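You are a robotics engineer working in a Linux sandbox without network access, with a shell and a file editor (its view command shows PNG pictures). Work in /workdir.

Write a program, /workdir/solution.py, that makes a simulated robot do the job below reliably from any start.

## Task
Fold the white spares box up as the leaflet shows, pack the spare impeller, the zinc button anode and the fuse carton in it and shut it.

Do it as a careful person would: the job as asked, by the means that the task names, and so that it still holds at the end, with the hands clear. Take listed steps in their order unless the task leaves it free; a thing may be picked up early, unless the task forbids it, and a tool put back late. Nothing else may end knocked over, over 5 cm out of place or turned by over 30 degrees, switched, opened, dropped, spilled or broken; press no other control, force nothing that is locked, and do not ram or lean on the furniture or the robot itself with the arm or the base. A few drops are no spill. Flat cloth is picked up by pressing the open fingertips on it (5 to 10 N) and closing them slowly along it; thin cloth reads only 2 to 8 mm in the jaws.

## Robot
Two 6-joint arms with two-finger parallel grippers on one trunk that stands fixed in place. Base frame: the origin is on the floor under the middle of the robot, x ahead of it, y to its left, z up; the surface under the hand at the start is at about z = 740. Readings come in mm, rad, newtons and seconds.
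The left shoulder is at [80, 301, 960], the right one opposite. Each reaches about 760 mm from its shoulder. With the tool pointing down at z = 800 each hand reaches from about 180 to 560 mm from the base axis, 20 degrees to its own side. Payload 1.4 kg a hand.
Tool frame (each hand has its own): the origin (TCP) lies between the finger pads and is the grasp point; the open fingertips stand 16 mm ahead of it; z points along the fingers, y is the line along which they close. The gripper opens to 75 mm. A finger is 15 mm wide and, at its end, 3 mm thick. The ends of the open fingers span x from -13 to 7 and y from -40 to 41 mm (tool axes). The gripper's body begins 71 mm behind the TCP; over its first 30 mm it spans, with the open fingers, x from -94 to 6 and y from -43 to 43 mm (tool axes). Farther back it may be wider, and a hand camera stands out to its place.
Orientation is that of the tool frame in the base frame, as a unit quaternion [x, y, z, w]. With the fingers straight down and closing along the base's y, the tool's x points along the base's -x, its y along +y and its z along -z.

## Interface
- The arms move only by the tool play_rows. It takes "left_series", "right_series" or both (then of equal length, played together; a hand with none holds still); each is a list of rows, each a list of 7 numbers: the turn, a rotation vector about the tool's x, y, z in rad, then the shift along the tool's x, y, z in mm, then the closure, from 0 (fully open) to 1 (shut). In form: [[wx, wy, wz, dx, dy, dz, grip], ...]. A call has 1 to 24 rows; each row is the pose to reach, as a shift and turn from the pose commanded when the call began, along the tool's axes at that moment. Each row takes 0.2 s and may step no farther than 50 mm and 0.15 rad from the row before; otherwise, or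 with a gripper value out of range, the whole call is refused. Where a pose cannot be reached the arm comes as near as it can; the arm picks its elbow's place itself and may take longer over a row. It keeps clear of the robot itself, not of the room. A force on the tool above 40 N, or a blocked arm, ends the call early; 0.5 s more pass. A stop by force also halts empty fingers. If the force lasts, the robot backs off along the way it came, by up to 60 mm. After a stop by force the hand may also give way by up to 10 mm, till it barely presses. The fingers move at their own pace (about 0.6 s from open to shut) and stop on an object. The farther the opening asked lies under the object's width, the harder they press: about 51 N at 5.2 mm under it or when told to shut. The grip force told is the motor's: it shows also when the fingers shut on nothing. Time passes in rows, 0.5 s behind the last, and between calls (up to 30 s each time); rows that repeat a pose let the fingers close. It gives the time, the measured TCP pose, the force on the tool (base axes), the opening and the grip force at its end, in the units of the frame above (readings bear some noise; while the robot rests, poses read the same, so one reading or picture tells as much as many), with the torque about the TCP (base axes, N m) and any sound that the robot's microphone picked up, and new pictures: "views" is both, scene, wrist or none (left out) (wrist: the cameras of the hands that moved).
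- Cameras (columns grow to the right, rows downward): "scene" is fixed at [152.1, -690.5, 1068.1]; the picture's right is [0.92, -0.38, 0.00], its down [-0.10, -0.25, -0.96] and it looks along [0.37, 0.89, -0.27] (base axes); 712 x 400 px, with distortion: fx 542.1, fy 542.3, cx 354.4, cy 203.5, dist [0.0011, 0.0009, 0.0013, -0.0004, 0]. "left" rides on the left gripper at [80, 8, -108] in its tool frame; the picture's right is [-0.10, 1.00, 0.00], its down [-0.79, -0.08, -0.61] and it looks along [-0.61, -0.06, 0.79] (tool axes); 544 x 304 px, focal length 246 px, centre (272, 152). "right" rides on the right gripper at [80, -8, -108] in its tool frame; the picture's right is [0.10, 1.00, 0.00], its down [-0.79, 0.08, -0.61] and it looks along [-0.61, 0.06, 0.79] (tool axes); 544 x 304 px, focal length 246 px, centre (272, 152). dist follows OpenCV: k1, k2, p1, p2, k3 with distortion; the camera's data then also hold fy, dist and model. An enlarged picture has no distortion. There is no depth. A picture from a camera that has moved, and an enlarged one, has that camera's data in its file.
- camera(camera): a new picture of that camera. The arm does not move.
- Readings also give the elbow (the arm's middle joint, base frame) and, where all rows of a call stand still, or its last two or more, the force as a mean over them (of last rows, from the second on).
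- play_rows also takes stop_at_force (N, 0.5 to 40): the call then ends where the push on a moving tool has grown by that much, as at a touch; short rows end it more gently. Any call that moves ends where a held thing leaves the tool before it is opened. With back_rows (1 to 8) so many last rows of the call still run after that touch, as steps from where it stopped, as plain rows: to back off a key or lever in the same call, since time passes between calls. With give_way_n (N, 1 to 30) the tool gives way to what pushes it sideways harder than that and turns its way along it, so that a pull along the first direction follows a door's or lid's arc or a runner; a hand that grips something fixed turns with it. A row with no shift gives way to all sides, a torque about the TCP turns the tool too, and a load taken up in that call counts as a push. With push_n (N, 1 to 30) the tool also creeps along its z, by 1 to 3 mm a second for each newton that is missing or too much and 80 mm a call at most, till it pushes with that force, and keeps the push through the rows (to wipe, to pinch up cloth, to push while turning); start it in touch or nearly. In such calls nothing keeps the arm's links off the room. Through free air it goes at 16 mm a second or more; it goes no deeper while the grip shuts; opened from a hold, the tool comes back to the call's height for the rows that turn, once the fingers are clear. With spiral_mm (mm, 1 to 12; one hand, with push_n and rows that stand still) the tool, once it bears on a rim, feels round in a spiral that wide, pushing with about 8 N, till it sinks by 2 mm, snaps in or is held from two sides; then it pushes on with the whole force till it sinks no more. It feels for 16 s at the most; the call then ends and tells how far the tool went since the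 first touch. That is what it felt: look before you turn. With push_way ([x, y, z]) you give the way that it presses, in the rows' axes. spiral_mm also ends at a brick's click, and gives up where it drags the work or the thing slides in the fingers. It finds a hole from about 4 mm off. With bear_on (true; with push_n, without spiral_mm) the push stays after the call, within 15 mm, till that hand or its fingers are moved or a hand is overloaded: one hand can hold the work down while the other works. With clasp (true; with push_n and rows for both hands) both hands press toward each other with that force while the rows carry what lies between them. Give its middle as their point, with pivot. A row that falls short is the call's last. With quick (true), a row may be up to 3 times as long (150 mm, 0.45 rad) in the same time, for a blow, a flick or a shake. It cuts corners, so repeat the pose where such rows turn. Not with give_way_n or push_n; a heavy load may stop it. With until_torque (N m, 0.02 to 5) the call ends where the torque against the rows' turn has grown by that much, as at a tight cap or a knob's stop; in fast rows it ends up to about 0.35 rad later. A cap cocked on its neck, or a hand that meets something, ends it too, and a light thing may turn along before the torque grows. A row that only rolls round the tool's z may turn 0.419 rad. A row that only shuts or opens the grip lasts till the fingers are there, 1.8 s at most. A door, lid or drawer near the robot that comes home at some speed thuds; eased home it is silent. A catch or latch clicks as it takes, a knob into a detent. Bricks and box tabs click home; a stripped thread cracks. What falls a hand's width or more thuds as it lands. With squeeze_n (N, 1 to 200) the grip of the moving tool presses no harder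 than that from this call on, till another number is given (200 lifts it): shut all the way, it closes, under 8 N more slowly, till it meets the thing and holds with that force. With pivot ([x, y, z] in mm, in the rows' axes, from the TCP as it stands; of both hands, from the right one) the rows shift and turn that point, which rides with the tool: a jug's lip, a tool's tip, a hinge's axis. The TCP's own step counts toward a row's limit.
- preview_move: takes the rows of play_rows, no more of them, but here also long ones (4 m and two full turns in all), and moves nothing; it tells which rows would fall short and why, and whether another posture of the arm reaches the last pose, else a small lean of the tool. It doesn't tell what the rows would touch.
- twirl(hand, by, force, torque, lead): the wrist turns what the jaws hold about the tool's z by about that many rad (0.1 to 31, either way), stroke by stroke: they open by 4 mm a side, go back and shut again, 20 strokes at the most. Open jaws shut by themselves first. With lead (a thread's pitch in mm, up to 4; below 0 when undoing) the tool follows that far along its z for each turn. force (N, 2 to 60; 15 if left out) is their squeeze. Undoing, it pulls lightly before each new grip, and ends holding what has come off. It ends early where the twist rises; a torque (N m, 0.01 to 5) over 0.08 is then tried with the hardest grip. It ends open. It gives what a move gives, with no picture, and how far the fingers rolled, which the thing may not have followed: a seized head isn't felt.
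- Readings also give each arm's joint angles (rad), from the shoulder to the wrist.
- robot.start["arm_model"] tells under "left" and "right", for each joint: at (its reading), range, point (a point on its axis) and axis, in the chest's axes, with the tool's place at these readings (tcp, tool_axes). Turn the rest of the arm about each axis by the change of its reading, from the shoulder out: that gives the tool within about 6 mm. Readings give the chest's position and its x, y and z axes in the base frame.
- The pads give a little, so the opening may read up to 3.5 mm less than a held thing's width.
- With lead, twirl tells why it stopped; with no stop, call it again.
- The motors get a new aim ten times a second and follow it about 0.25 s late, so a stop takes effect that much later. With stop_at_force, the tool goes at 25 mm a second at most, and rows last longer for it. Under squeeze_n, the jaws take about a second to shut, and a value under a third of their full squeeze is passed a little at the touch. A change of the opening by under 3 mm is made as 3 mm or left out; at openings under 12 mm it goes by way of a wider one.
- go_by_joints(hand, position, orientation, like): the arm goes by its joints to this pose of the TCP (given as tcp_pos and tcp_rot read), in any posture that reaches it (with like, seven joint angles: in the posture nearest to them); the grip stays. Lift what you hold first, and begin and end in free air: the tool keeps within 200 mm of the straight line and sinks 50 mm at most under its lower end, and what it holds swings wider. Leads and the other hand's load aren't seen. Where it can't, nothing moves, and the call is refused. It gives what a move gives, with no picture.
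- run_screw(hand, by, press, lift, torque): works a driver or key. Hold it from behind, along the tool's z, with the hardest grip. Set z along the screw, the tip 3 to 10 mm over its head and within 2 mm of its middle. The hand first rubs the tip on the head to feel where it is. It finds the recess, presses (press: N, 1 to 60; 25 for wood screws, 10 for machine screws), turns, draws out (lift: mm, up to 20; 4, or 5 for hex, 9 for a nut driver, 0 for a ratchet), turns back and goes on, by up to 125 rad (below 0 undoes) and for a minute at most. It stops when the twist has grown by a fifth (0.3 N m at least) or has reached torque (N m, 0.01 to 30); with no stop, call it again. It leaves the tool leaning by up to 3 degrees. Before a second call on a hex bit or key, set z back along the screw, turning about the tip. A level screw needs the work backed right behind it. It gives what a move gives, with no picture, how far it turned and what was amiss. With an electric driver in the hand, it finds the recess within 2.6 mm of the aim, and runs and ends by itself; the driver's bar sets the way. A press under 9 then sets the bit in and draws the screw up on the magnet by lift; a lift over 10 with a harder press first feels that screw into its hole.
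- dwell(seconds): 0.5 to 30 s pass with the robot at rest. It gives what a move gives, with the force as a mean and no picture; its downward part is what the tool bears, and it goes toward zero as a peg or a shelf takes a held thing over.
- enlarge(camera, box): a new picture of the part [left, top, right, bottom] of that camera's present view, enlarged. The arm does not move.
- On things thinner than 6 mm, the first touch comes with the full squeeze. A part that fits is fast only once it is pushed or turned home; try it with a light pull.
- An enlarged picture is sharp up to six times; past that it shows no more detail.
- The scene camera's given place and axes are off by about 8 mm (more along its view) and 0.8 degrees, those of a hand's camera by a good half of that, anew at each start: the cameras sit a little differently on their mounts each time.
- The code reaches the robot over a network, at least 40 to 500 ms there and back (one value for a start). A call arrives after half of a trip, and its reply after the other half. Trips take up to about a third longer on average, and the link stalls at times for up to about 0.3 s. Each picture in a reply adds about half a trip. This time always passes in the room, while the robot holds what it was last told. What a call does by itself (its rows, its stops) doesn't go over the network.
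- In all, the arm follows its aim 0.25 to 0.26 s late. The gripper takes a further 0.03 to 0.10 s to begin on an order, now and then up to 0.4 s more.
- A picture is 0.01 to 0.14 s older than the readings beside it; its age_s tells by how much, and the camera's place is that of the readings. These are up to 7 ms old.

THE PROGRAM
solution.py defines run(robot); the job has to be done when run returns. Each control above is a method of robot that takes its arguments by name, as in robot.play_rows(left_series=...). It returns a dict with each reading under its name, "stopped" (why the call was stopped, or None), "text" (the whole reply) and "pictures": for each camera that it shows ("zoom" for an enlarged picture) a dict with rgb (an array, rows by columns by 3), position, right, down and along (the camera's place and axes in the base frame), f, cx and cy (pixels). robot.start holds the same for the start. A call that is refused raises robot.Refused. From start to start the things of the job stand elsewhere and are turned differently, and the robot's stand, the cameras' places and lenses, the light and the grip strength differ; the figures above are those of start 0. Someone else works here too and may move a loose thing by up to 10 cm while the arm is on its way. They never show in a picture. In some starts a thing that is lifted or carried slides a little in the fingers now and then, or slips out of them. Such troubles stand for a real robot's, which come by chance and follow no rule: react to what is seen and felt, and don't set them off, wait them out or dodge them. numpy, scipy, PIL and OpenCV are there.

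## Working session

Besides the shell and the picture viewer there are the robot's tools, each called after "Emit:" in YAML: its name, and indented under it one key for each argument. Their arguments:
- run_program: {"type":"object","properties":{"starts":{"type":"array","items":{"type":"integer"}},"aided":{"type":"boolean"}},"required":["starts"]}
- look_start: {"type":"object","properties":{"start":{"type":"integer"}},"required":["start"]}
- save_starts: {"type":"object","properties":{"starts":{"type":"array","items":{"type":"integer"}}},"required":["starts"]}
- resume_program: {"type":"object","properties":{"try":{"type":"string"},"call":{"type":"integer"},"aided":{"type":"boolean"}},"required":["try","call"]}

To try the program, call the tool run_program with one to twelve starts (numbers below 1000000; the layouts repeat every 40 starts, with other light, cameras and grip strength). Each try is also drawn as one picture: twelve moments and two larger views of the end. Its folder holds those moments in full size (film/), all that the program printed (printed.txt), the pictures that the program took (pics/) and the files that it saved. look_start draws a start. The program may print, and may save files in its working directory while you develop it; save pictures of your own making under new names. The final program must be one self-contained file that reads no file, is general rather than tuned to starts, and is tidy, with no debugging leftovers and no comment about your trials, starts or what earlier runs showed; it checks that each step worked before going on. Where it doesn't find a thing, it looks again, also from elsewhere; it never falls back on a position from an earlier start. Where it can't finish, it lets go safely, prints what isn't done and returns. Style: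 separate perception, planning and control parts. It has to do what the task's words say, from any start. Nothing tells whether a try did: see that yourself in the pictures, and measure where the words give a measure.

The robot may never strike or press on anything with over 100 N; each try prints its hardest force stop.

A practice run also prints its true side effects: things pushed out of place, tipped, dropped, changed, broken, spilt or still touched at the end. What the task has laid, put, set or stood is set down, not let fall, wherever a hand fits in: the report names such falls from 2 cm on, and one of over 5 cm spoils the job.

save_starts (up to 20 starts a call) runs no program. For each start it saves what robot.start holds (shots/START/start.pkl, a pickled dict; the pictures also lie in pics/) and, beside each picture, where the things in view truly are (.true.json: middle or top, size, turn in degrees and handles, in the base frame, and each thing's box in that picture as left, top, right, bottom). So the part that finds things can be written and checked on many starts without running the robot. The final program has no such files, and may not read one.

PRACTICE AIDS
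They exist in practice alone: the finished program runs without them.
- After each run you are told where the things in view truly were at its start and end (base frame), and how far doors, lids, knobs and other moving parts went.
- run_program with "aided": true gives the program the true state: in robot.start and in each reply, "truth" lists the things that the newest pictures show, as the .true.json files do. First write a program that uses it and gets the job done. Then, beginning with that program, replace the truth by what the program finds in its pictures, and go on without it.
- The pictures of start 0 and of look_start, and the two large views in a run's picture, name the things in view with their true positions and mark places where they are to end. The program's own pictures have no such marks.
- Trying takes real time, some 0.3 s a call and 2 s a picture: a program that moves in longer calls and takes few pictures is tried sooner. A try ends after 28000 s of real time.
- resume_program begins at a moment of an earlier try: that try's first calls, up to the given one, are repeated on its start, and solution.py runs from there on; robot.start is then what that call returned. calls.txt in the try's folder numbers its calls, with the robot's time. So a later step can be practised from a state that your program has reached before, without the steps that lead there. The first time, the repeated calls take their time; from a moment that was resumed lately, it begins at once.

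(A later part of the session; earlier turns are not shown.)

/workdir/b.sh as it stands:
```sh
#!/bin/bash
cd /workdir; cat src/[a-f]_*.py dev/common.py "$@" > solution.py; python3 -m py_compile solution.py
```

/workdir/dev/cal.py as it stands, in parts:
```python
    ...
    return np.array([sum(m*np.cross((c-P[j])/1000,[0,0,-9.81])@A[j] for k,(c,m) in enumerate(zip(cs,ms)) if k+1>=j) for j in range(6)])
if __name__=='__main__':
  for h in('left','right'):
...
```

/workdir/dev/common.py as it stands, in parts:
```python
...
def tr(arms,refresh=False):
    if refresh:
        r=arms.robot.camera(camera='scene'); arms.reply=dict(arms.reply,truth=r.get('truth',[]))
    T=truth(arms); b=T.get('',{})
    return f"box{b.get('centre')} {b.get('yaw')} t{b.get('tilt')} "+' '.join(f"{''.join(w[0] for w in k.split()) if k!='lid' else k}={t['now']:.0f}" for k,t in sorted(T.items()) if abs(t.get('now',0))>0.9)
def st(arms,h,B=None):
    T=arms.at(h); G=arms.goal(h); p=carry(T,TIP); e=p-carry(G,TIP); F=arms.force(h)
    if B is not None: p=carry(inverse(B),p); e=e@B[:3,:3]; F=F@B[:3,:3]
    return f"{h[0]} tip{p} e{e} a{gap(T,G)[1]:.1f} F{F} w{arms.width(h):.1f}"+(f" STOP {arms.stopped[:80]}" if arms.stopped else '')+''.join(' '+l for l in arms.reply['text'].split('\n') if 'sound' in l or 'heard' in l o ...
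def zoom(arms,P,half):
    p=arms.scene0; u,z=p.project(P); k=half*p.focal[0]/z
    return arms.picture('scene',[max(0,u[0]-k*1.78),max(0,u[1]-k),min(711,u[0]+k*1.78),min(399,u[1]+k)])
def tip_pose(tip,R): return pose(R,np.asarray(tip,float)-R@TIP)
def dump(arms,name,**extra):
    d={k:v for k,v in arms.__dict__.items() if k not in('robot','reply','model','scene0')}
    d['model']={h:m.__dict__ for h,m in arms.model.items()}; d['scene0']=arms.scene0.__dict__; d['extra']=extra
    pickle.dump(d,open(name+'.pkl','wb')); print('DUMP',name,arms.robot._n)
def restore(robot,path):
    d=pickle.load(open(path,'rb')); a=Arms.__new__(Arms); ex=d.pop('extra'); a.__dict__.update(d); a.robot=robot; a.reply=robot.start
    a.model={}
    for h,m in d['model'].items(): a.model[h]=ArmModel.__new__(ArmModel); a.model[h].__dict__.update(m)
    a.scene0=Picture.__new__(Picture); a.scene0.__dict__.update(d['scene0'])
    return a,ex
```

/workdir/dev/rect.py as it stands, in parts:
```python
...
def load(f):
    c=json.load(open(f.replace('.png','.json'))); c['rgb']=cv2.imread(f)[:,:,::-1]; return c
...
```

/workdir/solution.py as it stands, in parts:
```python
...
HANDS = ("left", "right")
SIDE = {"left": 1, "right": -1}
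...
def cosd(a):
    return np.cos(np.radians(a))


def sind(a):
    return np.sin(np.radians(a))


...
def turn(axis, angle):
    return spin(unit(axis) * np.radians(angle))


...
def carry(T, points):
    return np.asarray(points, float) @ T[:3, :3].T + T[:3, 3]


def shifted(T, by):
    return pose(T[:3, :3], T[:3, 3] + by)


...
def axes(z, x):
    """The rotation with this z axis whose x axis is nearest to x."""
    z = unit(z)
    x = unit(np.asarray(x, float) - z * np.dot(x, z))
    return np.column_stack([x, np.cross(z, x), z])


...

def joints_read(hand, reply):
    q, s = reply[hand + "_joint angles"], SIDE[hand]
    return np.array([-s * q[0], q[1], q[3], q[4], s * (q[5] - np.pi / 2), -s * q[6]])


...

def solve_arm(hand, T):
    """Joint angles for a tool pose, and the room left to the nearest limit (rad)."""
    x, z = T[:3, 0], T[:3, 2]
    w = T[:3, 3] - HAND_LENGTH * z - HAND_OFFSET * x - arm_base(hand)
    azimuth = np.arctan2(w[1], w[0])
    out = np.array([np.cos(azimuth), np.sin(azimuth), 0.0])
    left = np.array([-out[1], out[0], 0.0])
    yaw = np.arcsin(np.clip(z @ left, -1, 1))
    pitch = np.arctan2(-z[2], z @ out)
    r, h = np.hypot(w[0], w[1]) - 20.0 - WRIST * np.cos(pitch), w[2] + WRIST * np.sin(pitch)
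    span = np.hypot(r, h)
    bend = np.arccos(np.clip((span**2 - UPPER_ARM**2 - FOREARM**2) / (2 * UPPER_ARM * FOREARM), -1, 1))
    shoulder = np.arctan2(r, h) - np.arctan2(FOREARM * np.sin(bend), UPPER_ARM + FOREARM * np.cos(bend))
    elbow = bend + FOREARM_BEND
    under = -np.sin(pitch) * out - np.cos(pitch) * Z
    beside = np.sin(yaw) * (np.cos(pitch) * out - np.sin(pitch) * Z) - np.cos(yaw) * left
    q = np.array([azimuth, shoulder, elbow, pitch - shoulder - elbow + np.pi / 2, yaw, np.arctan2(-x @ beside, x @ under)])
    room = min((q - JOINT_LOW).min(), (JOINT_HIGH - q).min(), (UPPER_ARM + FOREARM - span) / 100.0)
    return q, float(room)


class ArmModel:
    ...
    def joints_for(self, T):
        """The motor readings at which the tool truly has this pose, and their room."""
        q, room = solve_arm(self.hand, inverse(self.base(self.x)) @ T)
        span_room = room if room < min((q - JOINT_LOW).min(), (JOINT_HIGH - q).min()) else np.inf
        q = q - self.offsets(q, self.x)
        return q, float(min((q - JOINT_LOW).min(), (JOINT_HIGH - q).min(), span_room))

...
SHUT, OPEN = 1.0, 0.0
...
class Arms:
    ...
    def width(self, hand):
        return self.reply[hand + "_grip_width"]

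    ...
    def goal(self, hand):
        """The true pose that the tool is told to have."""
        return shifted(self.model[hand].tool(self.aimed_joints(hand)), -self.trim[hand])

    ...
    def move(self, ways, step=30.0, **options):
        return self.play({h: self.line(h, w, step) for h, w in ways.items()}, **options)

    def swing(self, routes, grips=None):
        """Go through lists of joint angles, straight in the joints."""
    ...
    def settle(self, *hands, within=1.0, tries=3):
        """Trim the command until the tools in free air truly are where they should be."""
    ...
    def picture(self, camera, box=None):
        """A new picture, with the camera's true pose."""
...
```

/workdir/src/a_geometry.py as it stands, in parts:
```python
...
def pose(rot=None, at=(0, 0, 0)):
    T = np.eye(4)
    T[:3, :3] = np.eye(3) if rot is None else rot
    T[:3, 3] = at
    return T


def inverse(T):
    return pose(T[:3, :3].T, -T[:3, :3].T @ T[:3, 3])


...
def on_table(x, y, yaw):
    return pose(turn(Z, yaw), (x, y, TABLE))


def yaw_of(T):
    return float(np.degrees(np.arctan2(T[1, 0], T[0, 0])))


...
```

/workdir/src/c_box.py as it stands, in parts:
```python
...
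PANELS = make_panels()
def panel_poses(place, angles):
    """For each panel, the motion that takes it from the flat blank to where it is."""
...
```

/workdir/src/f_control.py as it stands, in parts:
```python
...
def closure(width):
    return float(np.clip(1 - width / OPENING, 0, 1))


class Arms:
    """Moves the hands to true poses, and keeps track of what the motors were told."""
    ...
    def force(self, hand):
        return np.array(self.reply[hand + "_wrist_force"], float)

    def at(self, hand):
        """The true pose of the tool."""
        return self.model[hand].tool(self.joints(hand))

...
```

Emit:
run_program:
  starts: [35]
  aided: true

```text
start 35: the program ran to its end; ended at 177 s after 94 calls; force stops 0; side effects: none; picture: runs/007_start35/film.png
truly, at the start (base frame, mm): white spares box middle [354.0, 55.0, 741.0], turned -178.0 degrees; spare impeller middle [314.0, 360.0, 751.0], turned 137.0 degrees; white spares box inside top [354.0, 53.0, 743.0], turned -178.0 degrees; zinc button anode middle [408.0, 293.0, 750.0], turned 128.0 degrees; fuse carton middle [422.0, -425.0, 750.0], turned 141.0 degrees; white spares box right back ear middle [234.0, -52.0, 741.0], turned to 0.0 degrees (shut 90.0, open 0.0); white spares box right lid wing middle [248.0, -153.0, 741.0], turned to 0.0 degrees (shut 90.0, open 0.0); white spares box back wall middle [357.0, -48.0, 741.0], turned to -0.0 degrees (shut 90.0, open 0.0); white spares box lid middle [361.0, -146.0, 741.0], turned to 0.0 degrees (shut 90.0, open 0.0); white spares box right side middle [231.0, 51.0, 741.0], turned to -0.0 degrees (shut 90.0, open 0.0); white spares box inner wall middle [348.0, 217.0, 741.0], turned to -0.0 degrees (shut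 90.0, open 0.0); white spares box wall top middle [349.0, 188.0, 741.0], turned to -0.0 degrees (shut 90.0, open 0.0); white spares box front wall middle [350.0, 158.0, 741.0], turned to -0.0 degrees (shut 90.0, open 0.0); white spares box right front ear middle [227.0, 153.0, 741.0], turned to -0.0 degrees (shut 90.0, open 0.0); white spares box lid flap middle [364.0, -240.0, 741.0], turned to 0.0 degrees (shut 90.0, open 0.0); white spares box left back ear middle [480.0, -43.0, 741.0], turned to 0.0 degrees (shut 90.0, open 0.0)
truly, at the end (base frame, mm): white spares box middle [355.0, 56.0, 741.0], turned -178.0 degrees; spare impeller middle [314.0, 360.0, 751.0], turned 137.0 degrees; white spares box inside top [355.0, 54.0, 743.0], turned -178.0 degrees; fuse carton middle [422.0, -425.0, 750.0], turned 141.0 degrees; white spares box lid flap middle [365.0, -239.0, 741.0], turned to 0.0 degrees (shut 90.0, open 0.0); white spares box inner wall middle [349.0, 218.0, 742.0], turned to -0.0 degrees (shut 90.0, open 0.0); white spares box wall top middle [350.0, 189.0, 742.0], turned to -0.0 degrees (shut 90.0, open 0.0); white spares box right lid wing middle [249.0, -153.0, 742.0], turned to 0.0 degrees (shut 90.0, open 0.0)
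truly, parts that move: white spares box right back ear turns from 90 (shut) to 0 (open) degrees: 0 at the start, 0 to 0 on the way, 0 at the end; white spares box right lid wing turns from 90 (shut) to 0 (open) degrees: 0 at the start, 0 to 0 on the way, 0 at the end; white spares box back wall turns from 90 (shut) to 0 (open) degrees: -0 at the start, -0 to -0 on the way, 0 at the end; white spares box lid turns from 90 (shut) to 0 (open) degrees: 0 at the start, 0 to 0 on the way, -0 at the end; white spares box right side turns from 90 (shut) to 0 (open) degrees: -0 at the start, -0 to -0 on the way, 0 at the end; white spares box inner wall turns from 90 (shut) to 0 (open) degrees: -0 at the start, -0 to -0 on the way, -0 at the end; white spares box wall top turns from 90 (shut) to 0 (open) degrees: -0 at the start, -0 to -0 on the way, -0 at the end; white spares box front wall turns from 90 (shut) to 0 (open) degrees: -0 at the start, -0 to -0 on the way, 0 at the end
1 0.7]
right 109 [2.6 0.3]
right 125 [0.2 0.4]
0.5747910488875685 [-0.4  0.8 -0.1  0.7 -0.2 -1.   0.4 -0.7 -0.1 -0.7 -0.8 -0.9  0.7  0.2  1.3 -1.2  0.7 -0.4  0.4  0.4  1.8]
DUMP cal 48
l tip[  0.  -38.2  16.2] e[-0.2  2.   3.3] a0.4 F[-0.7 -0.6  2.1] w0.0
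l tip[  0.8 -39.8  12.2] e[ 0.2  0.7 -0.5] a0.5 F[ 0.5 -0.2  1.2] w0.0
4 l tip[  1.2 -40.2   6. ] e[ 1.  -0.1 -0.9] a0.3 F[-0.4 -0.4  0.8] w0.0
0 l tip[  0.7 -40.8   4.9] e[ 0.5 -0.7  1.9] a0.3 F[ 1.  -0.6  2.6] w0.0
-3 l tip[  0.7 -40.8   4.9] e[ 0.5 -0.7  4.9] a0.3 F[ 2.1 -0.9  7.1] w0.0
-6 l tip[  0.9 -40.9   4.2] e[ 0.7 -0.7  7.3] a0.3 F[ 4.2 -1.   9. ] w0.0
-10 l tip[  0.8 -40.8   3.7] e[ 0.6 -0.7 10.8] a0.3 F[ 3.4 -1.4 12.7] w0.0
-14 l tip[  1.3 -40.3   3.7] e[ 1.1 -0.1 14.7] a0.3 F[ 4.2 -2.5 15.8] w0.0
l tip[-62.4  39.   17. ] e[-2.6 -0.8  4.1] a0.3 F[ 2.1 -2.2  1. ] w0.0
l tip[-59.3  39.4  12.1] e[ 0.2 -0.1 -0.6] a0.4 F[-0.7 -0.1  0.3] w0.0
4 l tip[-59.5  40.4   6.2] e[ 0.4  0.6 -0.7] a0.4 F[0.2 0.5 1.1] w0.0
0 l tip[-59.8  40.7   4.7] e[0.  0.9 1.8] a0.4 F[0.2 0.6 2.6] w0.0
-3 l tip[-59.6  40.6   4.3] e[0.2 0.7 4.4] a0.4 F[ 1.3 -1.3  3.6] w0.0
-6 l tip[-59.6  40.6   4.3] e[0.2 0.7 7.4] a0.4 F[ 1.3 -1.6  5.5] w0.0
-10 l tip[-60.   40.9   4.4] e[-0.2  1.1 11.5] a0.5 F[ 2.8 -3.2  6.9] w0.0
-14 l tip[-59.7  40.6   3.5] e[ 0.1  0.8 14.6] a0.4 F[ 2.2 -2.3  8.8] w0.0
r tip[ -0.9 -42.1  17.2] e[-1.  -2.3  4.3] a0.7 F[-0.8 -0.7  1.6] w0.0
r tip[  0.8 -38.4  11.6] e[ 0.2  0.8 -1. ] a0.3 F[ 0.1  0.3 -0.7] w0.0
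4 r tip[  1.3 -39.3   6.1] e[ 1.1  0.5 -0.8] a0.1 F[0.6 1.7 0.4] w0.0
0 r tip[  1.2 -39.3   5.3] e[1.1 0.5 2.3] a0.1 F[1.  1.3 1.5] w0.0
-3 r tip[  1.3 -39.4   5.3] e[1.1 0.4 5.3] a0.1 F[1.  2.9 2.7] w0.0
-6 r tip[  1.4 -39.2   4.5] e[1.2 0.6 7.6] a0.2 F[1.8 3.  4. ] w0.0
-10 r tip[  1.1 -39.7   4.6] e[ 0.9  0.1 11.6] a0.2 F[3.  3.  6.2] w0.0
-14 r tip[  1.1 -39.7   4.6] e[ 0.9  0.1 15.6] a0.2 F[1.2 2.3 7.2] w0.0
r tip[-59.8  40.8  16.6] e[0.  0.7 3.7] a0.7 F[0.5 0.2 0.4] w0.0
r tip[-59.6  41.1  12.9] e[-0.   0.7  0.1] a0.6 F[-0.6  0.1  0.2] w0.0
4 r tip[-59.8  40.9   6.4] e[-0.1  0.8 -0.5] a0.5 F[ 0.1 -0.5  0. ] w0.0
0 r tip[-60.8  40.2   4.6] e[-1.  -0.   1.7] a0.7 F[-0.1 -0.2  2. ] w0.0
-3 r tip[-60.5  39.8   4.6] e[-0.7 -0.4  4.7] a0.6 F[1.8 1.9 2.7] w0.0
-6 r tip[-60.5  39.8   4.6] e[-0.7 -0.4  7.7] a0.6 F[2.2 1.2 4.3] w0.0
-10 r tip[-60.5  39.8   3.8] e[-0.8 -0.4 10.9] a0.6 F[1.7 2.4 6.2] w0.0
-14 r tip[-61.6  39.6   3.5] e[-1.8 -0.6 14.5] a0.6 F[2.9 2.4 8.1] w0.0
/workdir/runs/007_start35 True
```

```bash
cd /workdir; cat $(ls -d runs/*|tail -1)/printed.txt | head -70
```

```text
[353.8  40.6 740. ] -178.77010062143705 box[354.0, 55.0, 741.0] -178.0 t0 
left 77 [4.8 4.3]
left 146 [6.2 0.9]
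left 130 [3.5 0.8]
left 86 [3.3 0.8]
left 165 [1.9 0.3]
left 183 [2.5 0.5]
left 150 [2.8 0.2]
left 170 [1.5 0.3]
left 99 [1.9 0.3]
left 106 [1.2 0.2]
0.6342320744801786 [-0.2  1.3  0.6  0.4 -0.3 -1.2  0.8 -0.6 -0.1  0.2 -1.5 -0.4  0.1 -0.4  0.   0.1 -0.2 -0.6  0.8  0.4  1.5]
right 109 [15.6  2.2]
right 205 [1.9 0.5]
right 176 [2.7 1.1]
right 96 [3.7 0.7]
right 164 [1.1 0.4]
right 162 [2.4 0.1]
right 150 [1.7 0.4]
right 104 [1.1 0.7]
right 109 [2.6 0.3]
right 125 [0.2 0.4]
0.5747910488875685 [-0.4  0.8 -0.1  0.7 -0.2 -1.   0.4 -0.7 -0.1 -0.7 -0.8 -0.9  0.7  0.2  1.3 -1.2  0.7 -0.4  0.4  0.4  1.8]
DUMP cal 48
l tip[  0.  -38.2  16.2] e[-0.2  2.   3.3] a0.4 F[-0.7 -0.6  2.1] w0.0
l tip[  0.8 -39.8  12.2] e[ 0.2  0.7 -0.5] a0.5 F[ 0.5 -0.2  1.2] w0.0
4 l tip[  1.2 -40.2   6. ] e[ 1.  -0.1 -0.9] a0.3 F[-0.4 -0.4  0.8] w0.0
0 l tip[  0.7 -40.8   4.9] e[ 0.5 -0.7  1.9] a0.3 F[ 1.  -0.6  2.6] w0.0
-3 l tip[  0.7 -40.8   4.9] e[ 0.5 -0.7  4.9] a0.3 F[ 2.1 -0.9  7.1] w0.0
-6 l tip[  0.9 -40.9   4.2] e[ 0.7 -0.7  7.3] a0.3 F[ 4.2 -1.   9. ] w0.0
-10 l tip[  0.8 -40.8   3.7] e[ 0.6 -0.7 10.8] a0.3 F[ 3.4 -1.4 12.7] w0.0
-14 l tip[  1.3 -40.3   3.7] e[ 1.1 -0.1 14.7] a0.3 F[ 4.2 -2.5 15.8] w0.0
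l tip[-62.4  39.   17. ] e[-2.6 -0.8  4.1] a0.3 F[ 2.1 -2.2  1. ] w0.0
l tip[-59.3  39.4  12.1] e[ 0.2 -0.1 -0.6] a0.4 F[-0.7 -0.1  0.3] w0.0
4 l tip[-59.5  40.4   6.2] e[ 0.4  0.6 -0.7] a0.4 F[0.2 0.5 1.1] w0.0
0 l tip[-59.8  40.7   4.7] e[0.  0.9 1.8] a0.4 F[0.2 0.6 2.6] w0.0
-3 l tip[-59.6  40.6   4.3] e[0.2 0.7 4.4] a0.4 F[ 1.3 -1.3  3.6] w0.0
-6 l tip[-59.6  40.6   4.3] e[0.2 0.7 7.4] a0.4 F[ 1.3 -1.6  5.5] w0.0
-10 l tip[-60.   40.9   4.4] e[-0.2  1.1 11.5] a0.5 F[ 2.8 -3.2  6.9] w0.0
-14 l tip[-59.7  40.6   3.5] e[ 0.1  0.8 14.6] a0.4 F[ 2.2 -2.3  8.8] w0.0
r tip[ -0.9 -42.1  17.2] e[-1.  -2.3  4.3] a0.7 F[-0.8 -0.7  1.6] w0.0
r tip[  0.8 -38.4  11.6] e[ 0.2  0.8 -1. ] a0.3 F[ 0.1  0.3 -0.7] w0.0
4 r tip[  1.3 -39.3   6.1] e[ 1.1  0.5 -0.8] a0.1 F[0.6 1.7 0.4] w0.0
0 r tip[  1.2 -39.3   5.3] e[1.1 0.5 2.3] a0.1 F[1.  1.3 1.5] w0.0
-3 r tip[  1.3 -39.4   5.3] e[1.1 0.4 5.3] a0.1 F[1.  2.9 2.7] w0.0
-6 r tip[  1.4 -39.2   4.5] e[1.2 0.6 7.6] a0.2 F[1.8 3.  4. ] w0.0
-10 r tip[  1.1 -39.7   4.6] e[ 0.9  0.1 11.6] a0.2 F[3.  3.  6.2] w0.0
-14 r tip[  1.1 -39.7   4.6] e[ 0.9  0.1 15.6] a0.2 F[1.2 2.3 7.2] w0.0
r tip[-59.8  40.8  16.6] e[0.  0.7 3.7] a0.7 F[0.5 0.2 0.4] w0.0
r tip[-59.6  41.1  12.9] e[-0.   0.7  0.1] a0.6 F[-0.6  0.1  0.2] w0.0
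4 r tip[-59.8  40.9   6.4] e[-0.1  0.8 -0.5] a0.5 F[ 0.1 -0.5  0. ] w0.0
0 r tip[-60.8  40.2   4.6] e[-1.  -0.   1.7] a0.7 F[-0.1 -0.2  2. ] w0.0
-3 r tip[-60.5  39.8   4.6] e[-0.7 -0.4  4.7] a0.6 F[1.8 1.9 2.7] w0.0
-6 r tip[-60.5  39.8   4.6] e[-0.7 -0.4  7.7] a0.6 F[2.2 1.2 4.3] w0.0
-10 r tip[-60.5  39.8   3.8] e[-0.8 -0.4 10.9] a0.6 F[1.7 2.4 6.2] w0.0
-14 r tip[-61.6  39.6   3.5] e[-1.8 -0.6 14.5] a0.6 F[2.9 2.4 8.1] w0.0
/workdir/runs/007_start35 True
```

```bash
cd /workdir
cat >> dev/common.py <<'E'
PARK={h:np.array([SIDE[h]*0.9,0.0,1.6,1.4,0,0]) for h in HANDS}
def orient(cam_az,lean_az=0,lean=0):
    """tool x towards azimuth cam_az, then hand leaning (top) towards lean_az"""
    d=np.array([cosd(lean_az),sind(lean_az),0]); return turn(np.cross(Z,d),lean)@axes(-Z,[cosd(cam_az),sind(cam_az),0])
def goto(a,ts,grips=None,up=70):
    r={}
    for h,T in ts.items():
        G=a.goal(h); q,room=a.model[h].joints_for(shifted(T,up*Z))
        if room<0 or a.model[h].joints_for(T)[1]<0: print('ROOM',h,room,a.model[h].joints_for(T))
        r[h]=[q]
    a.swing(r,grips)
E
cat > dev/e2.py <<'E'
def run(robot):
    a,ex=restore(robot,'/workdir/runs/007_start35/cal.pkl'); B=ex['B']
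    H=tip_pose(carry(B,[0,55,3]),orient(-110,-110,25))
    R=orient(90,150,10)
    def P(r,ang,y=-25): return tip_pose(carry(B,[-96.5-r*cosd(ang),y,1.5+r*sind(ang)]),R)
    goto(a,{'right':H,'left':P(65,0)},{h:SHUT for h in HANDS})
    a.move({'right':[shifted(H,8*Z)],'left':[shifted(P(65,0),8*Z)]}); a.settle(*HANDS)
    a.move({'right':[shifted(H,-20*Z)],'left':[shifted(P(65,0),-2*Z)]},step=5); print(st(a,'right',B)); print(st(a,'left',B))
    for r,ang in((55,-2),(50,-2),(47,-2),(47,8),(47,18),(46,30),(44,45),(44,60),(44,75)):
        a.move({'left':[P(r,ang)]},step=4); print(r,ang,st(a,'left',B),tr(a,True))
        if ang in(18,60): zoom(a,carry(B,[-120,0,20]),110); a.picture('left')
    for top in(75,90,105,120,140,160):
        a.move({'left':[P(46,x) for x in np.arange(45,top+1,5)]},step=6); print(top,st(a,'left',B),tr(a,True))
        if top in(120,160): zoom(a,carry(B,[-100,0,20]),110)
        a.move({'left':[P(46,x) for x in np.arange(top,29,-10)]+[P(52,20)]},step=10); print('  back',tr(a,True))
    robot.dwell(seconds=20); print(tr(a,True)); zoom(a,carry(B,[-100,0,20]),110); a.picture('left'); a.picture('right')
E
./b.sh dev/e2.py
```

```text
(no output)
```

Emit:
resume_program:
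  try: "007_start35"
  call: 48
  aided: true

```text
start 35: the program ran to its end; ended at 204 s after 60 calls; force stops 0; side effects: none; picture: runs/008_start35/film.png
truly, at the start (base frame, mm): white spares box middle [354.0, 55.0, 741.0], turned -178.0 degrees; spare impeller middle [314.0, 360.0, 751.0], turned 137.0 degrees; white spares box inside top [354.0, 53.0, 743.0], turned -178.0 degrees; zinc button anode middle [408.0, 293.0, 750.0], turned 128.0 degrees; fuse carton middle [422.0, -425.0, 750.0], turned 141.0 degrees; white spares box right back ear middle [234.0, -52.0, 741.0], turned to 0.0 degrees (shut 90.0, open 0.0); white spares box right lid wing middle [248.0, -153.0, 741.0], turned to 0.0 degrees (shut 90.0, open 0.0); white spares box back wall middle [357.0, -48.0, 741.0], turned to -0.0 degrees (shut 90.0, open 0.0); white spares box lid middle [361.0, -146.0, 741.0], turned to 0.0 degrees (shut 90.0, open 0.0); white spares box right side middle [231.0, 51.0, 741.0], turned to -0.0 degrees (shut 90.0, open 0.0); white spares box inner wall middle [348.0, 217.0, 741.0], turned to -0.0 degrees (shut 90.0, open 0.0); white spares box wall top middle [349.0, 188.0, 741.0], turned to -0.0 degrees (shut 90.0, open 0.0); white spares box front wall middle [350.0, 158.0, 741.0], turned to -0.0 degrees (shut 90.0, open 0.0); white spares box right front ear middle [227.0, 153.0, 741.0], turned to -0.0 degrees (shut 90.0, open 0.0); white spares box lid flap middle [364.0, -240.0, 741.0], turned to 0.0 degrees (shut 90.0, open 0.0); white spares box left back ear middle [480.0, -43.0, 741.0], turned to 0.0 degrees (shut 90.0, open 0.0)
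truly, at the end (base frame, mm): white spares box middle [389.0, 86.0, 742.0], turned -171.0 degrees; spare impeller middle [314.0, 360.0, 751.0], turned 137.0 degrees; white spares box inside top [389.0, 84.0, 743.0], turned -171.0 degrees; zinc button anode middle [409.0, 306.0, 750.0], turned 132.0 degrees; fuse carton middle [422.0, -425.0, 750.0], turned 141.0 degrees; white spares box left side middle [510.0, 105.0, 742.0], turned to 0.0 degrees (shut 90.0, open 0.0); white spares box lid flap middle [434.0, -205.0, 742.0], turned to 0.1 degrees (shut 90.0, open 0.0); white spares box left back ear middle [526.0, 4.0, 742.0], turned to 0.2 degrees (shut 90.0, open 0.0); white spares box left front ear middle [494.0, 206.0, 742.0], turned to 0.3 degrees (shut 90.0, open 0.0); white spares box back wall middle [405.0, -16.0, 742.0], turned to -0.0 degrees (shut 90.0, open 0.0); white spares box front wall middle [373.0, 188.0, 742.0], turned to 0.2 degrees (shut 90.0, open 0.0); white spares box lid middle [420.0, -113.0, 741.0], turned to 0.0 degrees (shut 90.0, open 0.0); white spares box right lid wing middle [309.0, -134.0, 742.0], turned to 0.2 degrees (shut 90.0, open 0.0); white spares box wall top middle [368.0, 217.0, 742.0], turned to 0.1 degrees (shut 90.0, open 0.0); white spares box left lid wing middle [531.0, -99.0, 742.0], turned to 0.2 degrees (shut 90.0, open 0.0); white spares box inner wall middle [364.0, 246.0, 742.0], turned to 0.1 degrees (shut 90.0, open 0.0)
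truly, parts that move: white spares box right back ear turns from 90 (shut) to 0 (open) degrees: 0 at the start, 0 to 0 on the way, 0 at the end; white spares box right lid wing turns from 90 (shut) to 0 (open) degrees: 0 at the start, 0 to 0.2 on the way, 0.2 at the end; white spares box back wall turns from 90 (shut) to 0 (open) degrees: -0 at the start, -0 to -0 on the way, -0 at the end; white spares box lid turns from 90 (shut) to 0 (open) degrees: 0 at the start, 0 to 0 on the way, 0 at the end; white spares box right side turns from 90 (shut) to 0 (open) degrees: -0 at the start, -0 to 0.1 on the way, 0.1 at the end; white spares box inner wall turns from 90 (shut) to 0 (open) degrees: -0 at the start, -0 to 0.1 on the way, 0.1 at the end; white spares box wall top turns from 90 (shut) to 0 (open) degrees: -0 at the start, -0 to 0.1 on the way, 0.1 at the end; white spares box front wall turns from 90 (shut) to 0 (open) degrees: -0 at the start, -0 to 0.2 on the way, 0.2 at the end
r tip[-53.4 313.2  63.8] e[-53.5 258.   80.8] a52.0 F[ 2.6 -0.3  1.4] w0.0
l tip[-161.   -26.6    2.6] e[ 0.2 -1.5  3.2] a1.4 F[ 1.7 -0.3  1.5] w0.0
55 -2 l tip[-160.2  -24.7    3.3] e[-9.   0.5  3.8] a1.5 F[-2.1  0.8  0.4] w0.0 box[391.0, 87.0, 741.0] -171.0 t0 
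50 -2 l tip[-155.4  -25.7    2.5] e[-9.2 -0.6  2.9] a1.5 F[-3.2  0.2  0.5] w0.0 box[390.0, 86.0, 741.0] -171.0 t0 
47 -2 l tip[-152.5  -26.2    3.2] e[-9.2 -1.1  3.4] a1.4 F[-4.5  1.5 -0.3] w0.0 box[389.0, 86.0, 741.0] -171.0 t0 
47 8 l tip[-144.6  -30.1    4.1] e[-1.7 -4.9 -3.9] a1.5 F[-3.8  1.9 -1. ] w0.0 box[389.0, 86.0, 742.0] -171.0 t0 
47 18 l tip[-141.9  -29.4   12.4] e[-0.9 -4.2 -3.6] a1.6 F[-1.2  1.  -0.4] w0.0 box[389.0, 86.0, 742.0] -171.0 t0 
46 30 l tip[-138.1  -30.    20.3] e[-1.9 -4.8 -4.1] a1.6 F[ 1.5 -0.9 -0.3] w0.0 box[389.0, 86.0, 742.0] -171.0 t0 
44 45 l tip[-128.2  -28.3   29.7] e[-0.7 -3.2 -2.8] a1.7 F[-2.3  1.5 -1. ] w0.0 box[389.0, 86.0, 742.0] -171.0 t0 
44 60 l tip[-118.8  -30.5   36.8] e[-0.5 -5.3 -2.7] a1.8 F[-1.3  0.8 -0.3] w0.0 box[389.0, 86.0, 742.0] -171.0 t0 
44 75 l tip[-107.5  -29.6   41.2] e[ 0.2 -4.4 -2.7] a1.8 F[ 0.9 -1.9  0. ] w0.0 box[389.0, 86.0, 742.0] -171.0 t0 
75 l tip[-109.6  -29.2   44.4] e[-1.4 -4.  -1.4] a1.8 F[-1.5  0.8 -0.3] w0.0 box[389.0, 86.0, 742.0] -171.0 t0 
  back box[389.0, 86.0, 742.0] -171.0 t0 
90 l tip[-96.  -29.9  44.7] e[ 0.3 -4.8 -2.8] a1.8 F[-1.1  0.8 -0.1] w0.0 box[389.0, 86.0, 742.0] -171.0 t0 
  back box[389.0, 86.0, 742.0] -171.0 t0 
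105 l tip[-85.  -30.   44.2] e[-0.6 -4.8 -1.7] a1.8 F[-1.6  0.6 -0.2] w0.0 box[389.0, 86.0, 742.0] -171.0 t0 
  back box[389.0, 86.0, 742.0] -171.0 t0 
120 l tip[-73.4 -30.1  41.1] e[-0.  -4.9 -0.2] a1.7 F[-4.2  1.8 -0.8] w0.0 box[389.0, 86.0, 742.0] -171.0 t0 
  back box[389.0, 86.0, 742.0] -171.0 t0 
140 l tip[-61.6 -30.   30.7] e[-0.5 -4.8 -0.3] a1.7 F[-2.9  1.1 -0.7] w0.0 box[389.0, 86.0, 742.0] -171.0 t0 
  back box[389.0, 86.0, 742.0] -171.0 t0 
160 l tip[-53.2 -30.3  20.2] e[-0.1 -5.2  3.1] a1.4 F[-0.7  0.5 -0.3] w0.0 box[389.0, 86.0, 742.0] -171.0 t0 
  back box[389.0, 86.0, 742.0] -171.0 t0 
box[389.0, 86.0, 742.0] -171.0 t0
```

```bash
cd /workdir; sed -n '44,53p' runs/007_start35/calls.txt | cut -c1-150; head -8 runs/008_start35/calls.txt | cut -c1-200; ls runs/007_start35/pics | tail -3
```

```text
44 91.9 s camera
45 95.7 s play_rows
46 95.9 s camera
47 101.6 s play_rows
48 105.2 s play_rows
49 106.5 s play_rows
50 107.7 s play_rows
51 108.8 s play_rows
52 110.1 s play_rows
53 111.4 s play_rows
1 3.5 s play_rows
2 3.7 s camera
3 4.6 s camera
4 10.3 s play_rows
5 10.5 s camera
6 14.2 s play_rows
7 14.4 s camera
8 16.7 s play_rows
056_right.png
058_right.json
058_right.png
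```

```bash
cd /workdir; python3 - <<'E'
s=open('dev/common.py').read()
s=s.replace("pickle.dump(d,open(name+'.pkl','wb')); print('DUMP',name,arms.robot._n)","d['calls']=arms.robot.calls; pickle.dump(d,open(name+'.pkl','wb')); print('DUMP',name,arms.robot.calls)")
s=s.replace("a.robot=robot; a.reply=robot.start","a.robot=Counted(robot,d.get('calls',47)); a.reply=robot.start")
s+='''
class Counted:
    def __init__(s,robot,calls=0): s.inner=robot; s.calls=calls; s.start=robot.start; s.Refused=robot.Refused; s.truth=robot.start.get('truth',[])
    def __getattr__(s,n):
        f=getattr(s.inner,n)
        def g(**k):
            s.calls+=1; r=f(**k); s.truth=r.get('truth',s.truth); return r
        return g
'''
open('dev/common.py','w').write(s)
E
./b.sh dev/e2.py
```

```text
(no output)
```

Emit:
resume_program:
  try: "007_start35"
  call: 47
  aided: true

```text
start 35: the program ran to its end; ended at 182 s after 59 calls; force stops 0; side effects: spares box is still touched; picture: runs/009_start35/film.png
truly, at the start (base frame, mm): white spares box middle [354.0, 55.0, 741.0], turned -178.0 degrees; spare impeller middle [314.0, 360.0, 751.0], turned 137.0 degrees; white spares box inside top [354.0, 53.0, 743.0], turned -178.0 degrees; zinc button anode middle [408.0, 293.0, 750.0], turned 128.0 degrees; fuse carton middle [422.0, -425.0, 750.0], turned 141.0 degrees; white spares box right back ear middle [234.0, -52.0, 741.0], turned to 0.0 degrees (shut 90.0, open 0.0); white spares box right lid wing middle [248.0, -153.0, 741.0], turned to 0.0 degrees (shut 90.0, open 0.0); white spares box back wall middle [357.0, -48.0, 741.0], turned to -0.0 degrees (shut 90.0, open 0.0); white spares box lid middle [361.0, -146.0, 741.0], turned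 to 0.0 degrees (shut 90.0, open 0.0); white spares box right side middle [231.0, 51.0, 741.0], turned to -0.0 degrees (shut 90.0, open 0.0); white spares box inner wall middle [348.0, 217.0, 741.0], turned to -0.0 degrees (shut 90.0, open 0.0); white spares box wall top middle [349.0, 188.0, 741.0], turned to -0.0 degrees (shut 90.0, open 0.0); white spares box front wall middle [350.0, 158.0, 741.0], turned to -0.0 degrees (shut 90.0, open 0.0); white spares box right front ear middle [227.0, 153.0, 741.0], turned to -0.0 degrees (shut 90.0, open 0.0); white spares box lid flap middle [364.0, -240.0, 741.0], turned to 0.0 degrees (shut 90.0, open 0.0); white spares box left back ear middle [480.0, -43.0, 741.0], turned to 0.0 degrees (shut 90.0, open 0.0)
truly, at the end (base frame, mm): white spares box middle [357.0, 60.0, 741.0], turned -178.0 degrees; spare impeller middle [314.0, 360.0, 751.0], turned 137.0 degrees; white spares box inside top [357.0, 58.0, 743.0], turned -178.0 degrees; zinc button anode middle [408.0, 293.0, 750.0], turned 128.0 degrees; fuse carton middle [422.0, -425.0, 750.0], turned 141.0 degrees; white spares box back wall middle [361.0, -43.0, 741.0], turned to 0.1 degrees (shut 90.0, open 0.0); white spares box left side middle [480.0, 64.0, 742.0], turned to 1.3 degrees (shut 90.0, open 0.0); white spares box left front ear middle [476.0, 167.0, 742.0], turned to -0.0 degrees (shut 90.0, open 0.0); white spares box right back ear middle [238.0, -47.0, 742.0], turned to 0.1 degrees (shut 90.0, open 0.0); white spares box left back ear middle [484.0, -38.0, 742.0], turned to 0.0 degrees (shut 90.0, open 0.0); white spares box right side middle [234.0, 55.0, 742.0], turned to 0.1 degrees (shut 90.0, open 0.0); white spares box lid middle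 [365.0, -141.0, 742.0], turned to -0.1 degrees (shut 90.0, open 0.0); white spares box front wall middle [353.0, 163.0, 742.0], turned to -0.0 degrees (shut 90.0, open 0.0); white spares box wall top middle [352.0, 193.0, 742.0], turned to -0.0 degrees (shut 90.0, open 0.0); white spares box right lid wing middle [253.0, -149.0, 742.0], turned to -0.0 degrees (shut 90.0, open 0.0); white spares box left lid wing middle [477.0, -140.0, 742.0], turned to -0.0 degrees (shut 90.0, open 0.0)
truly, parts that move: white spares box right back ear turns from 90 (shut) to 0 (open) degrees: 0 at the start, 0 to 0.1 on the way, 0.1 at the end; white spares box right lid wing turns from 90 (shut) to 0 (open) degrees: 0 at the start, 0 to 0 on the way, -0 at the end; white spares box back wall turns from 90 (shut) to 0 (open) degrees: -0 at the start, -0 to 0.1 on the way, 0.1 at the end; white spares box lid turns from 90 (shut) to 0 (open) degrees: 0 at the start, -0.1 to 0 on the way, -0.1 at the end; white spares box right side turns from 90 (shut) to 0 (open) degrees: -0 at the start, -0 to 0.1 on the way, 0.1 at the end; white spares box inner wall turns from 90 (shut) to 0 (open) degrees: -0 at the start, -0 to -0 on the way, -0 at the end; white spares box wall top turns from 90 (shut) to 0 (open) degrees: -0 at the start, -0 to -0 on the way, -0 at the end; white spares box front wall turns from 90 (shut) to 0 (open) degrees: -0 at the start, -0 to -0 on the way, -0 at the end
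r tip[ 0.3 55.5  3.2] e[ 0.1  0.3 20.3] a0.4 F[ 4.6  4.7 14.6] w0.0
l tip[-161.6  -26.7   -0.4] e[-0.3 -1.5  0.2] a0.6 F[0.1 0.5 1.2] w0.0
55 -2 l tip[-159.1  -24.1   -0.1] e[-7.8  1.   0.4] a1.6 F[-2.6  0.5  1.1] w0.0 box[354.0, 55.0, 741.0] -178.0 t0 
50 -2 l tip[-157.9  -24.    -0.2] e[-11.6   1.1   0.1] a2.4 F[-3.7  0.3  1. ] w0.0 box[354.0, 55.0, 741.0] -178.0 t0 
47 -2 l tip[-154.7  -24.    -0.4] e[-11.4   1.2  -0.1] a2.4 F[-2.8  1.1  1.9] w0.0 box[354.0, 55.0, 741.0] -178.0 t0 
47 8 l tip[-151.7  -25.9    2. ] e[-8.8 -0.8 -5.9] a1.9 F[-2.   0.1 -1.1] w0.0 box[354.0, 55.0, 741.0] -178.0 t0 ls=1
47 18 l tip[-142.9  -30.3    8.4] e[-1.9 -5.1 -7.5] a0.5 F[-1.6  1.3 -0.6] w0.0 box[354.0, 56.0, 741.0] -178.0 t0 ls=1
46 30 l tip[-138.1  -29.1   17.8] e[-2.  -4.  -6.6] a0.3 F[-1.3  0.6 -0.6] w0.0 box[354.0, 56.0, 741.0] -178.0 t0 ls=1
44 45 l tip[-128.8  -29.4   25.3] e[-1.3 -4.2 -7.2] a0.3 F[-1.8  1.  -1.9] w0.0 box[354.0, 56.0, 741.0] -178.0 t0 ls=1
44 60 l tip[-119.6  -29.9   32.7] e[-1.3 -4.7 -6.8] a0.3 F[-1.1  0.5 -0.1] w0.0 box[354.0, 56.0, 741.0] -178.0 t0 ls=1
44 75 l tip[-108.4  -28.4   37.5] e[-0.7 -3.3 -6.4] a0.3 F[-2.2  1.9 -0.9] w0.0 box[355.0, 56.0, 741.0] -178.0 t0 ls=1
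75 l tip[-108.   -29.9   39.9] e[ 0.2 -4.8 -5.9] a0.4 F[-1.2  0.9  0.1] w0.0 box[355.0, 56.0, 741.0] -178.0 t0 ls=1
  back box[355.0, 57.0, 741.0] -178.0 t0 ls=1
90 l tip[-103.1  -29.1   40.8] e[-0. -0.  0.] a0.0 F[-1.8  0.5 -0.5] w0.0 STOP out of reach box[355.0, 57.0, 741.0] -178.0 t0 ls=1
  back box[355.0, 57.0, 741.0] -178.0 t0 ls=1
105 l tip[-105.8  -24.7   46.2] e[0. 0. 0.] a0.0 F[-1.3  1.  -0.8] w0.0 STOP out of reach box[355.0, 57.0, 741.0] -178.0 t0 ls=1
  back box[355.0, 57.0, 741.0] -178.0 t0 ls=1
120 l tip[-105.9  -24.6   46.8] e[ 0. -0. -0.] a0.0 F[-1.9  1.2 -0.5] w0.0 STOP out of reach box[356.0, 58.0, 741.0] -178.0 t0 ls=1
  back box[356.0, 58.0, 741.0] -178.0 t0 ls=1
140 l tip[-105.1  -26.2   45.7] e[ 0.  0. -0.] a0.0 F[-0.6  0.5 -0.2] w0.0 STOP out of reach box[356.0, 58.0, 741.0] -178.0 t0 ls=1
  back box[356.0, 58.0, 741.0] -178.0 t0 ls=1
160 l tip[-105.9  -25.7   47.4] e[0. 0. 0.] a0.0 F[ 1.4 -0.5 -0.6] w0.0 STOP out of reach box[356.0, 58.0, 741.0] -178.0 t0 ls=1
  back box[356.0, 58.0, 741.0] -178.0 t0 ls=1
box[357.0, 60.0, 741.0] -178.0 t0 ls=1
```

```bash
cd /workdir; cat >> dev/common.py <<'E'
LOG=[]
_play=Arms.play
def _logged(self,series,**o):
    r=_play(self,series,**o); LOG.append(dict(reply={k:v for k,v in self.reply.items() if k not in('pictures','truth')},aim=dict(self.aim),call=self.robot.calls))
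    if self.stopped: print('!!',self.robot.calls,self.stopped[:100],[l[:200] for l in self.reply['text'].split('\n') if 'out of reach' in l])
    return r
Arms.play=_logged
def savelog(): pickle.dump(LOG,open('log.pkl','wb'))
CENTRES={'':('floor',(0,0)),'right back ear':('back ear+',(123,102.6)),'left back ear':('back ear-',(-123,102.6)),'right lid wing':('wing+',(112.3,204.6)),'left lid wing':('wing-',(-112.3,204.6)),'back wall':('back',(0,103.2)),'right side':('side+',(123.1,0)),'left side':('side-',(-123.1,0)),'lid':('lid',(0,201.3)),'inner wall':('inner',(0,-162.5)),'wall top':('top',(0,-133.1)),'front wall':('front',(0,-103.2)),'lid flap':('flap',(0,294.7)),'right front ear':('front ear+',(123,-102.5)),'left front ear':('front ear-',(-123,-102.5))}
class Truth:
    """true box state, mapped into the calibrated world"""
    def __init__(s,a,B=None,W=None,ang=None):
        s.a=a; s.ang=dict(ang or {}); s.W=np.eye(4) if W is None else W
        s.get()
        if W is None: s.W=B@inverse(s.B); s.B=B
    def get(s,cams=('scene',)):
        for c in cams:
            s.a.robot.camera(camera=c)
            T={t['name'].replace('white spares box','').strip():t for t in s.a.robot.truth}
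            s.fresh=set()
            for k,t in T.items():
                if 'now' in t: s.ang[CENTRES[k][0]]=t['now']; s.fresh.add(CENTRES[k][0])
            P=panel_poses(np.eye(4),s.ang); A=[];C=[]
            for k,t in T.items():
                if k in CENTRES:
                    n,c=CENTRES[k]; par=PANELS[n][0]
                    if n=='floor' or par=='floor' or par in s.fresh: A.append(complex(*carry(P[n],[*c,1.5])[:2])); C.append(complex(*t['centre'][:2]))
            if len(A)>2:
                A=np.array(A);C=np.array(C); z=((C-C.mean())*(A-A.mean()).conj()).sum(); z/=abs(z); o=C.mean()-z*A.mean()
                s.B=s.W@on_table(o.real,o.imag,np.degrees(np.angle(z)))
            s.T=T
        return s
    def __str__(s):
        return f"[{s.B[0,3]:.0f} {s.B[1,3]:.0f} {yaw_of(s.B):.1f} t{s.T.get('',{}).get('tilt')}] "+' '.join(f"{k.replace(' ear','E')}={v:.0f}{'' if k in s.fresh else '?'}" for k,v in sorted(s.ang.items()) if abs(v)>.9)
def hold_point(T,pt): return lambda p: pose(T,np.asarray(p,float)-T@np.asarray(pt,float))
E
cat > dev/e2.py <<'E'
def run(robot):
    a,ex=restore(robot,'/workdir/runs/007_start35/cal.pkl'); B=ex['B']; t=Truth(a,B)
    H=tip_pose(carry(B,[0,100,3]),orient(-110,-110,30))
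    goto(a,{'right':H},{h:SHUT for h in HANDS})
    a.move({'right':[shifted(H,8*Z)]}); a.settle('right')
    a.move({'right':[shifted(H,-14*Z)]},step=5); print(st(a,'right',B))
    for name,R,grip,pt,push in(('pad',orient(90,90,20),closure(30),[0,15,16],20),('pad out',turn(Y,12)@orient(90,90,30),closure(30),[0,15,16],20),('outer',turn(Y,12)@orient(90,90,30),SHUT,[0,-2.5,16],20)):
        B=t.get().B; print(name,R[:,1])
        pt=np.array(pt,float); pt[1]*=np.sign(R[0,1]); pt[0]=6
        f=hold_point(R,pt)
        def P(r,ang,y=-40): return f(carry(B,[-96.5-r*cosd(ang),y,1.5+r*sind(ang)]))
        def rep(s): print(s,carry(inverse(B)@a.at('left'),pt),a.force('left')@B[:3,:3],t.get())
        goto(a,{'left':P(62,0)},{'left':grip},up=30)
        a.move({'left':[shifted(P(62,0),8*Z)]}); a.settle('left')
        a.move({'left':[shifted(P(62,0),-2.5*Z)]},step=4); rep('down')
        for r,ang in((45,-2),(53-push,-2)):
            a.move({'left':[P(r,ang)]},step=4); rep((r,ang))
        for ang in(10,20,35,50):
            a.move({'left':[shifted(P(53,ang),-push*X)]},step=3); rep(ang)
            if ang==20: zoom(a,carry(B,[-140,-40,20]),60); a.picture('left')
        a.move({'left':[shifted(P(70,40),20*Z)]}); rep('off')
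    savelog()
E
./b.sh dev/e2.py
```

```text
(no output)
```

Emit:
resume_program:
  try: "007_start35"
  call: 47
  aided: true

```text
start 35: the program crashed; ended at 102 s after 1 calls; force stops 0; side effects: none; picture: runs/010_start35/film.png
truly, at the start (base frame, mm): white spares box middle [354.0, 55.0, 741.0], turned -178.0 degrees; spare impeller middle [314.0, 360.0, 751.0], turned 137.0 degrees; white spares box inside top [354.0, 53.0, 743.0], turned -178.0 degrees; zinc button anode middle [408.0, 293.0, 750.0], turned 128.0 degrees; fuse carton middle [422.0, -425.0, 750.0], turned 141.0 degrees; white spares box right back ear middle [234.0, -52.0, 741.0], turned to 0.0 degrees (shut 90.0, open 0.0); white spares box right lid wing middle [248.0, -153.0, 741.0], turned to 0.0 degrees (shut 90.0, open 0.0); white spares box back wall middle [357.0, -48.0, 741.0], turned to -0.0 degrees (shut 90.0, open 0.0); white spares box lid middle [361.0, -146.0, 741.0], turned to 0.0 degrees (shut 90.0, open 0.0); white spares box right side middle [231.0, 51.0, 741.0], turned to -0.0 degrees (shut 90.0, open 0.0); white spares box inner wall middle [348.0, 217.0, 741.0], turned to -0.0 degrees (shut 90.0, open 0.0); white spares box wall top middle [349.0, 188.0, 741.0], turned to -0.0 degrees (shut 90.0, open 0.0); white spares box front wall middle [350.0, 158.0, 741.0], turned to -0.0 degrees (shut 90.0, open 0.0); white spares box right front ear middle [227.0, 153.0, 741.0], turned to -0.0 degrees (shut 90.0, open 0.0); white spares box lid flap middle [364.0, -240.0, 741.0], turned to 0.0 degrees (shut 90.0, open 0.0); white spares box left back ear middle [480.0, -43.0, 741.0], turned to 0.0 degrees (shut 90.0, open 0.0)
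truly, at the end (base frame, mm): white spares box middle [354.0, 55.0, 741.0], turned -178.0 degrees; spare impeller middle [314.0, 360.0, 751.0], turned 137.0 degrees; white spares box inside top [354.0, 53.0, 743.0], turned -178.0 degrees; fuse carton middle [422.0, -425.0, 750.0], turned 141.0 degrees; white spares box lid flap middle [364.0, -240.0, 741.0], turned to 0.0 degrees (shut 90.0, open 0.0); white spares box inner wall middle [348.0, 217.0, 741.0], turned to -0.0 degrees (shut 90.0, open 0.0); white spares box wall top middle [349.0, 188.0, 741.0], turned to -0.0 degrees (shut 90.0, open 0.0); white spares box right lid wing middle [248.0, -153.0, 741.0], turned to 0.0 degrees (shut 90.0, open 0.0); white spares box right front ear middle [227.0, 153.0, 741.0], turned to -0.0 degrees (shut 90.0, open 0.0)
truly, parts that move: white spares box right back ear turns from 90 (shut) to 0 (open) degrees: 0 at the start, 0 to 0 on the way, 0 at the end; white spares box right lid wing turns from 90 (shut) to 0 (open) degrees: 0 at the start, 0 to 0 on the way, 0 at the end; white spares box back wall turns from 90 (shut) to 0 (open) degrees: -0 at the start, -0 to -0 on the way, -0 at the end; white spares box lid turns from 90 (shut) to 0 (open) degrees: 0 at the start, 0 to 0 on the way, 0 at the end; white spares box right side turns from 90 (shut) to 0 (open) degrees: -0 at the start, -0 to -0 on the way, -0 at the end; white spares box inner wall turns from 90 (shut) to 0 (open) degrees: -0 at the start, -0 to -0 on the way, -0 at the end; white spares box wall top turns from 90 (shut) to 0 (open) degrees: -0 at the start, -0 to -0 on the way, -0 at the end; white spares box front wall turns from 90 (shut) to 0 (open) degrees: -0 at the start, -0 to -0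 on the way, -0 at the end
Traceback (most recent call last):
  File "solution.py", line 712, in run
    a,ex=restore(robot,'/workdir/runs/007_start35/cal.pkl'); B=ex['B']; t=Truth(a,B)
                                                                          ~~~~~^^^^^
  File "solution.py", line 690, in __init__
    if W is None: s.W=B@inverse(s.B); s.B=B
                                ^^^
AttributeError: 'Truth' object has no attribute 'B'
```

```bash
cd /workdir; python3 - <<'E'
s=open('dev/common.py').read()
s=s.replace("if n=='floor' or par=='floor' or par in s.fresh:","if n=='floor' or par=='floor' or par in s.fresh or abs(s.ang.get(par,0))<1:")
s=s.replace("s.a=a; s.ang=dict(ang or {});","s.a=a; s.B=B; s.ang=dict(ang or {});")
open('dev/common.py','w').write(s)
E
cat > dev/mock.py <<'E'
"""kinematic dry run: python3 dev/mock.py START"""
import sys,pickle,os,json,numpy as np
os.makedirs('/tmp/mock',exist_ok=True); os.chdir('/tmp/mock')
G={'__name__':'sol'}; exec(compile(open('/workdir/solution.py').read(),'solution.py','exec'),G)
s=int(sys.argv[1]); start=pickle.load(open(f'/workdir/shots/{s}/start.pkl','rb'))
start['truth']=json.load(open(f'/workdir/shots/{s}/pics/000_scene.true.json'))['things']
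class Refused(Exception): pass
class M:
    Refused=Refused
    def __init__(m): m.start=start; m.r=dict(start); m.aim={h:G['forward'](h,G['joints_read'](h,start)) for h in G['HANDS']}
    def put(m,h,T):
        q,room=G['solve_arm'](h,T); sg=G['SIDE'][h]; m.aim[h]=T
        m.r[h+'_joint angles']=[-sg*q[0],q[1],0,q[2],q[3],np.pi/2+sg*q[4],-sg*q[5]]; return room,q
    def play_rows(m,**k):
        m.r=dict(m.r,stopped=None,text='')
        for h in G['HANDS']:
            rows=k.get(h+'_series')
            if rows:
                A=m.aim[h]; prev=A; assert len(rows)<=24; worst=(9,)
                for r in rows:
                    T=A@G['pose'](G['spin'](r[:3]),r[3:6]); d,a=G['gap'](prev,T); prev=T
                    if d>50 or a>8.59: print('MOCK step too long',h,d,a)
                    room,q=m.put(h,T); worst=min(worst,(room,list(q.round(2))))
                if worst[0]<0: print('MOCK limit',h,worst)
                m.r[h+'_grip_width']=75*(1-rows[-1][6])
        return m.r
    def camera(m,camera): return m.r
    def enlarge(m,camera,box): return dict(m.r,pictures={'zoom':start['pictures'][camera]})
    def dwell(m,seconds): return m.r
robot=M()
if 'restore' in G:
    old=G['restore']
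    def restore(r,path):
        a,ex=old(r,path)
        for h in G['HANDS']: robot.put(h,a.aim[h])
        a.reply=robot.r; return a,ex
    G['restore']=restore
G['run'](robot)
E
./b.sh dev/e2.py; python3 dev/mock.py 35 | grep -E "MOCK|ROOM|Error|pad|outer"
```

```text
pad [ 1. -0.  0.]
pad out [ 1.  -0.  -0.2]
outer [ 1.  -0.  -0.2]
```

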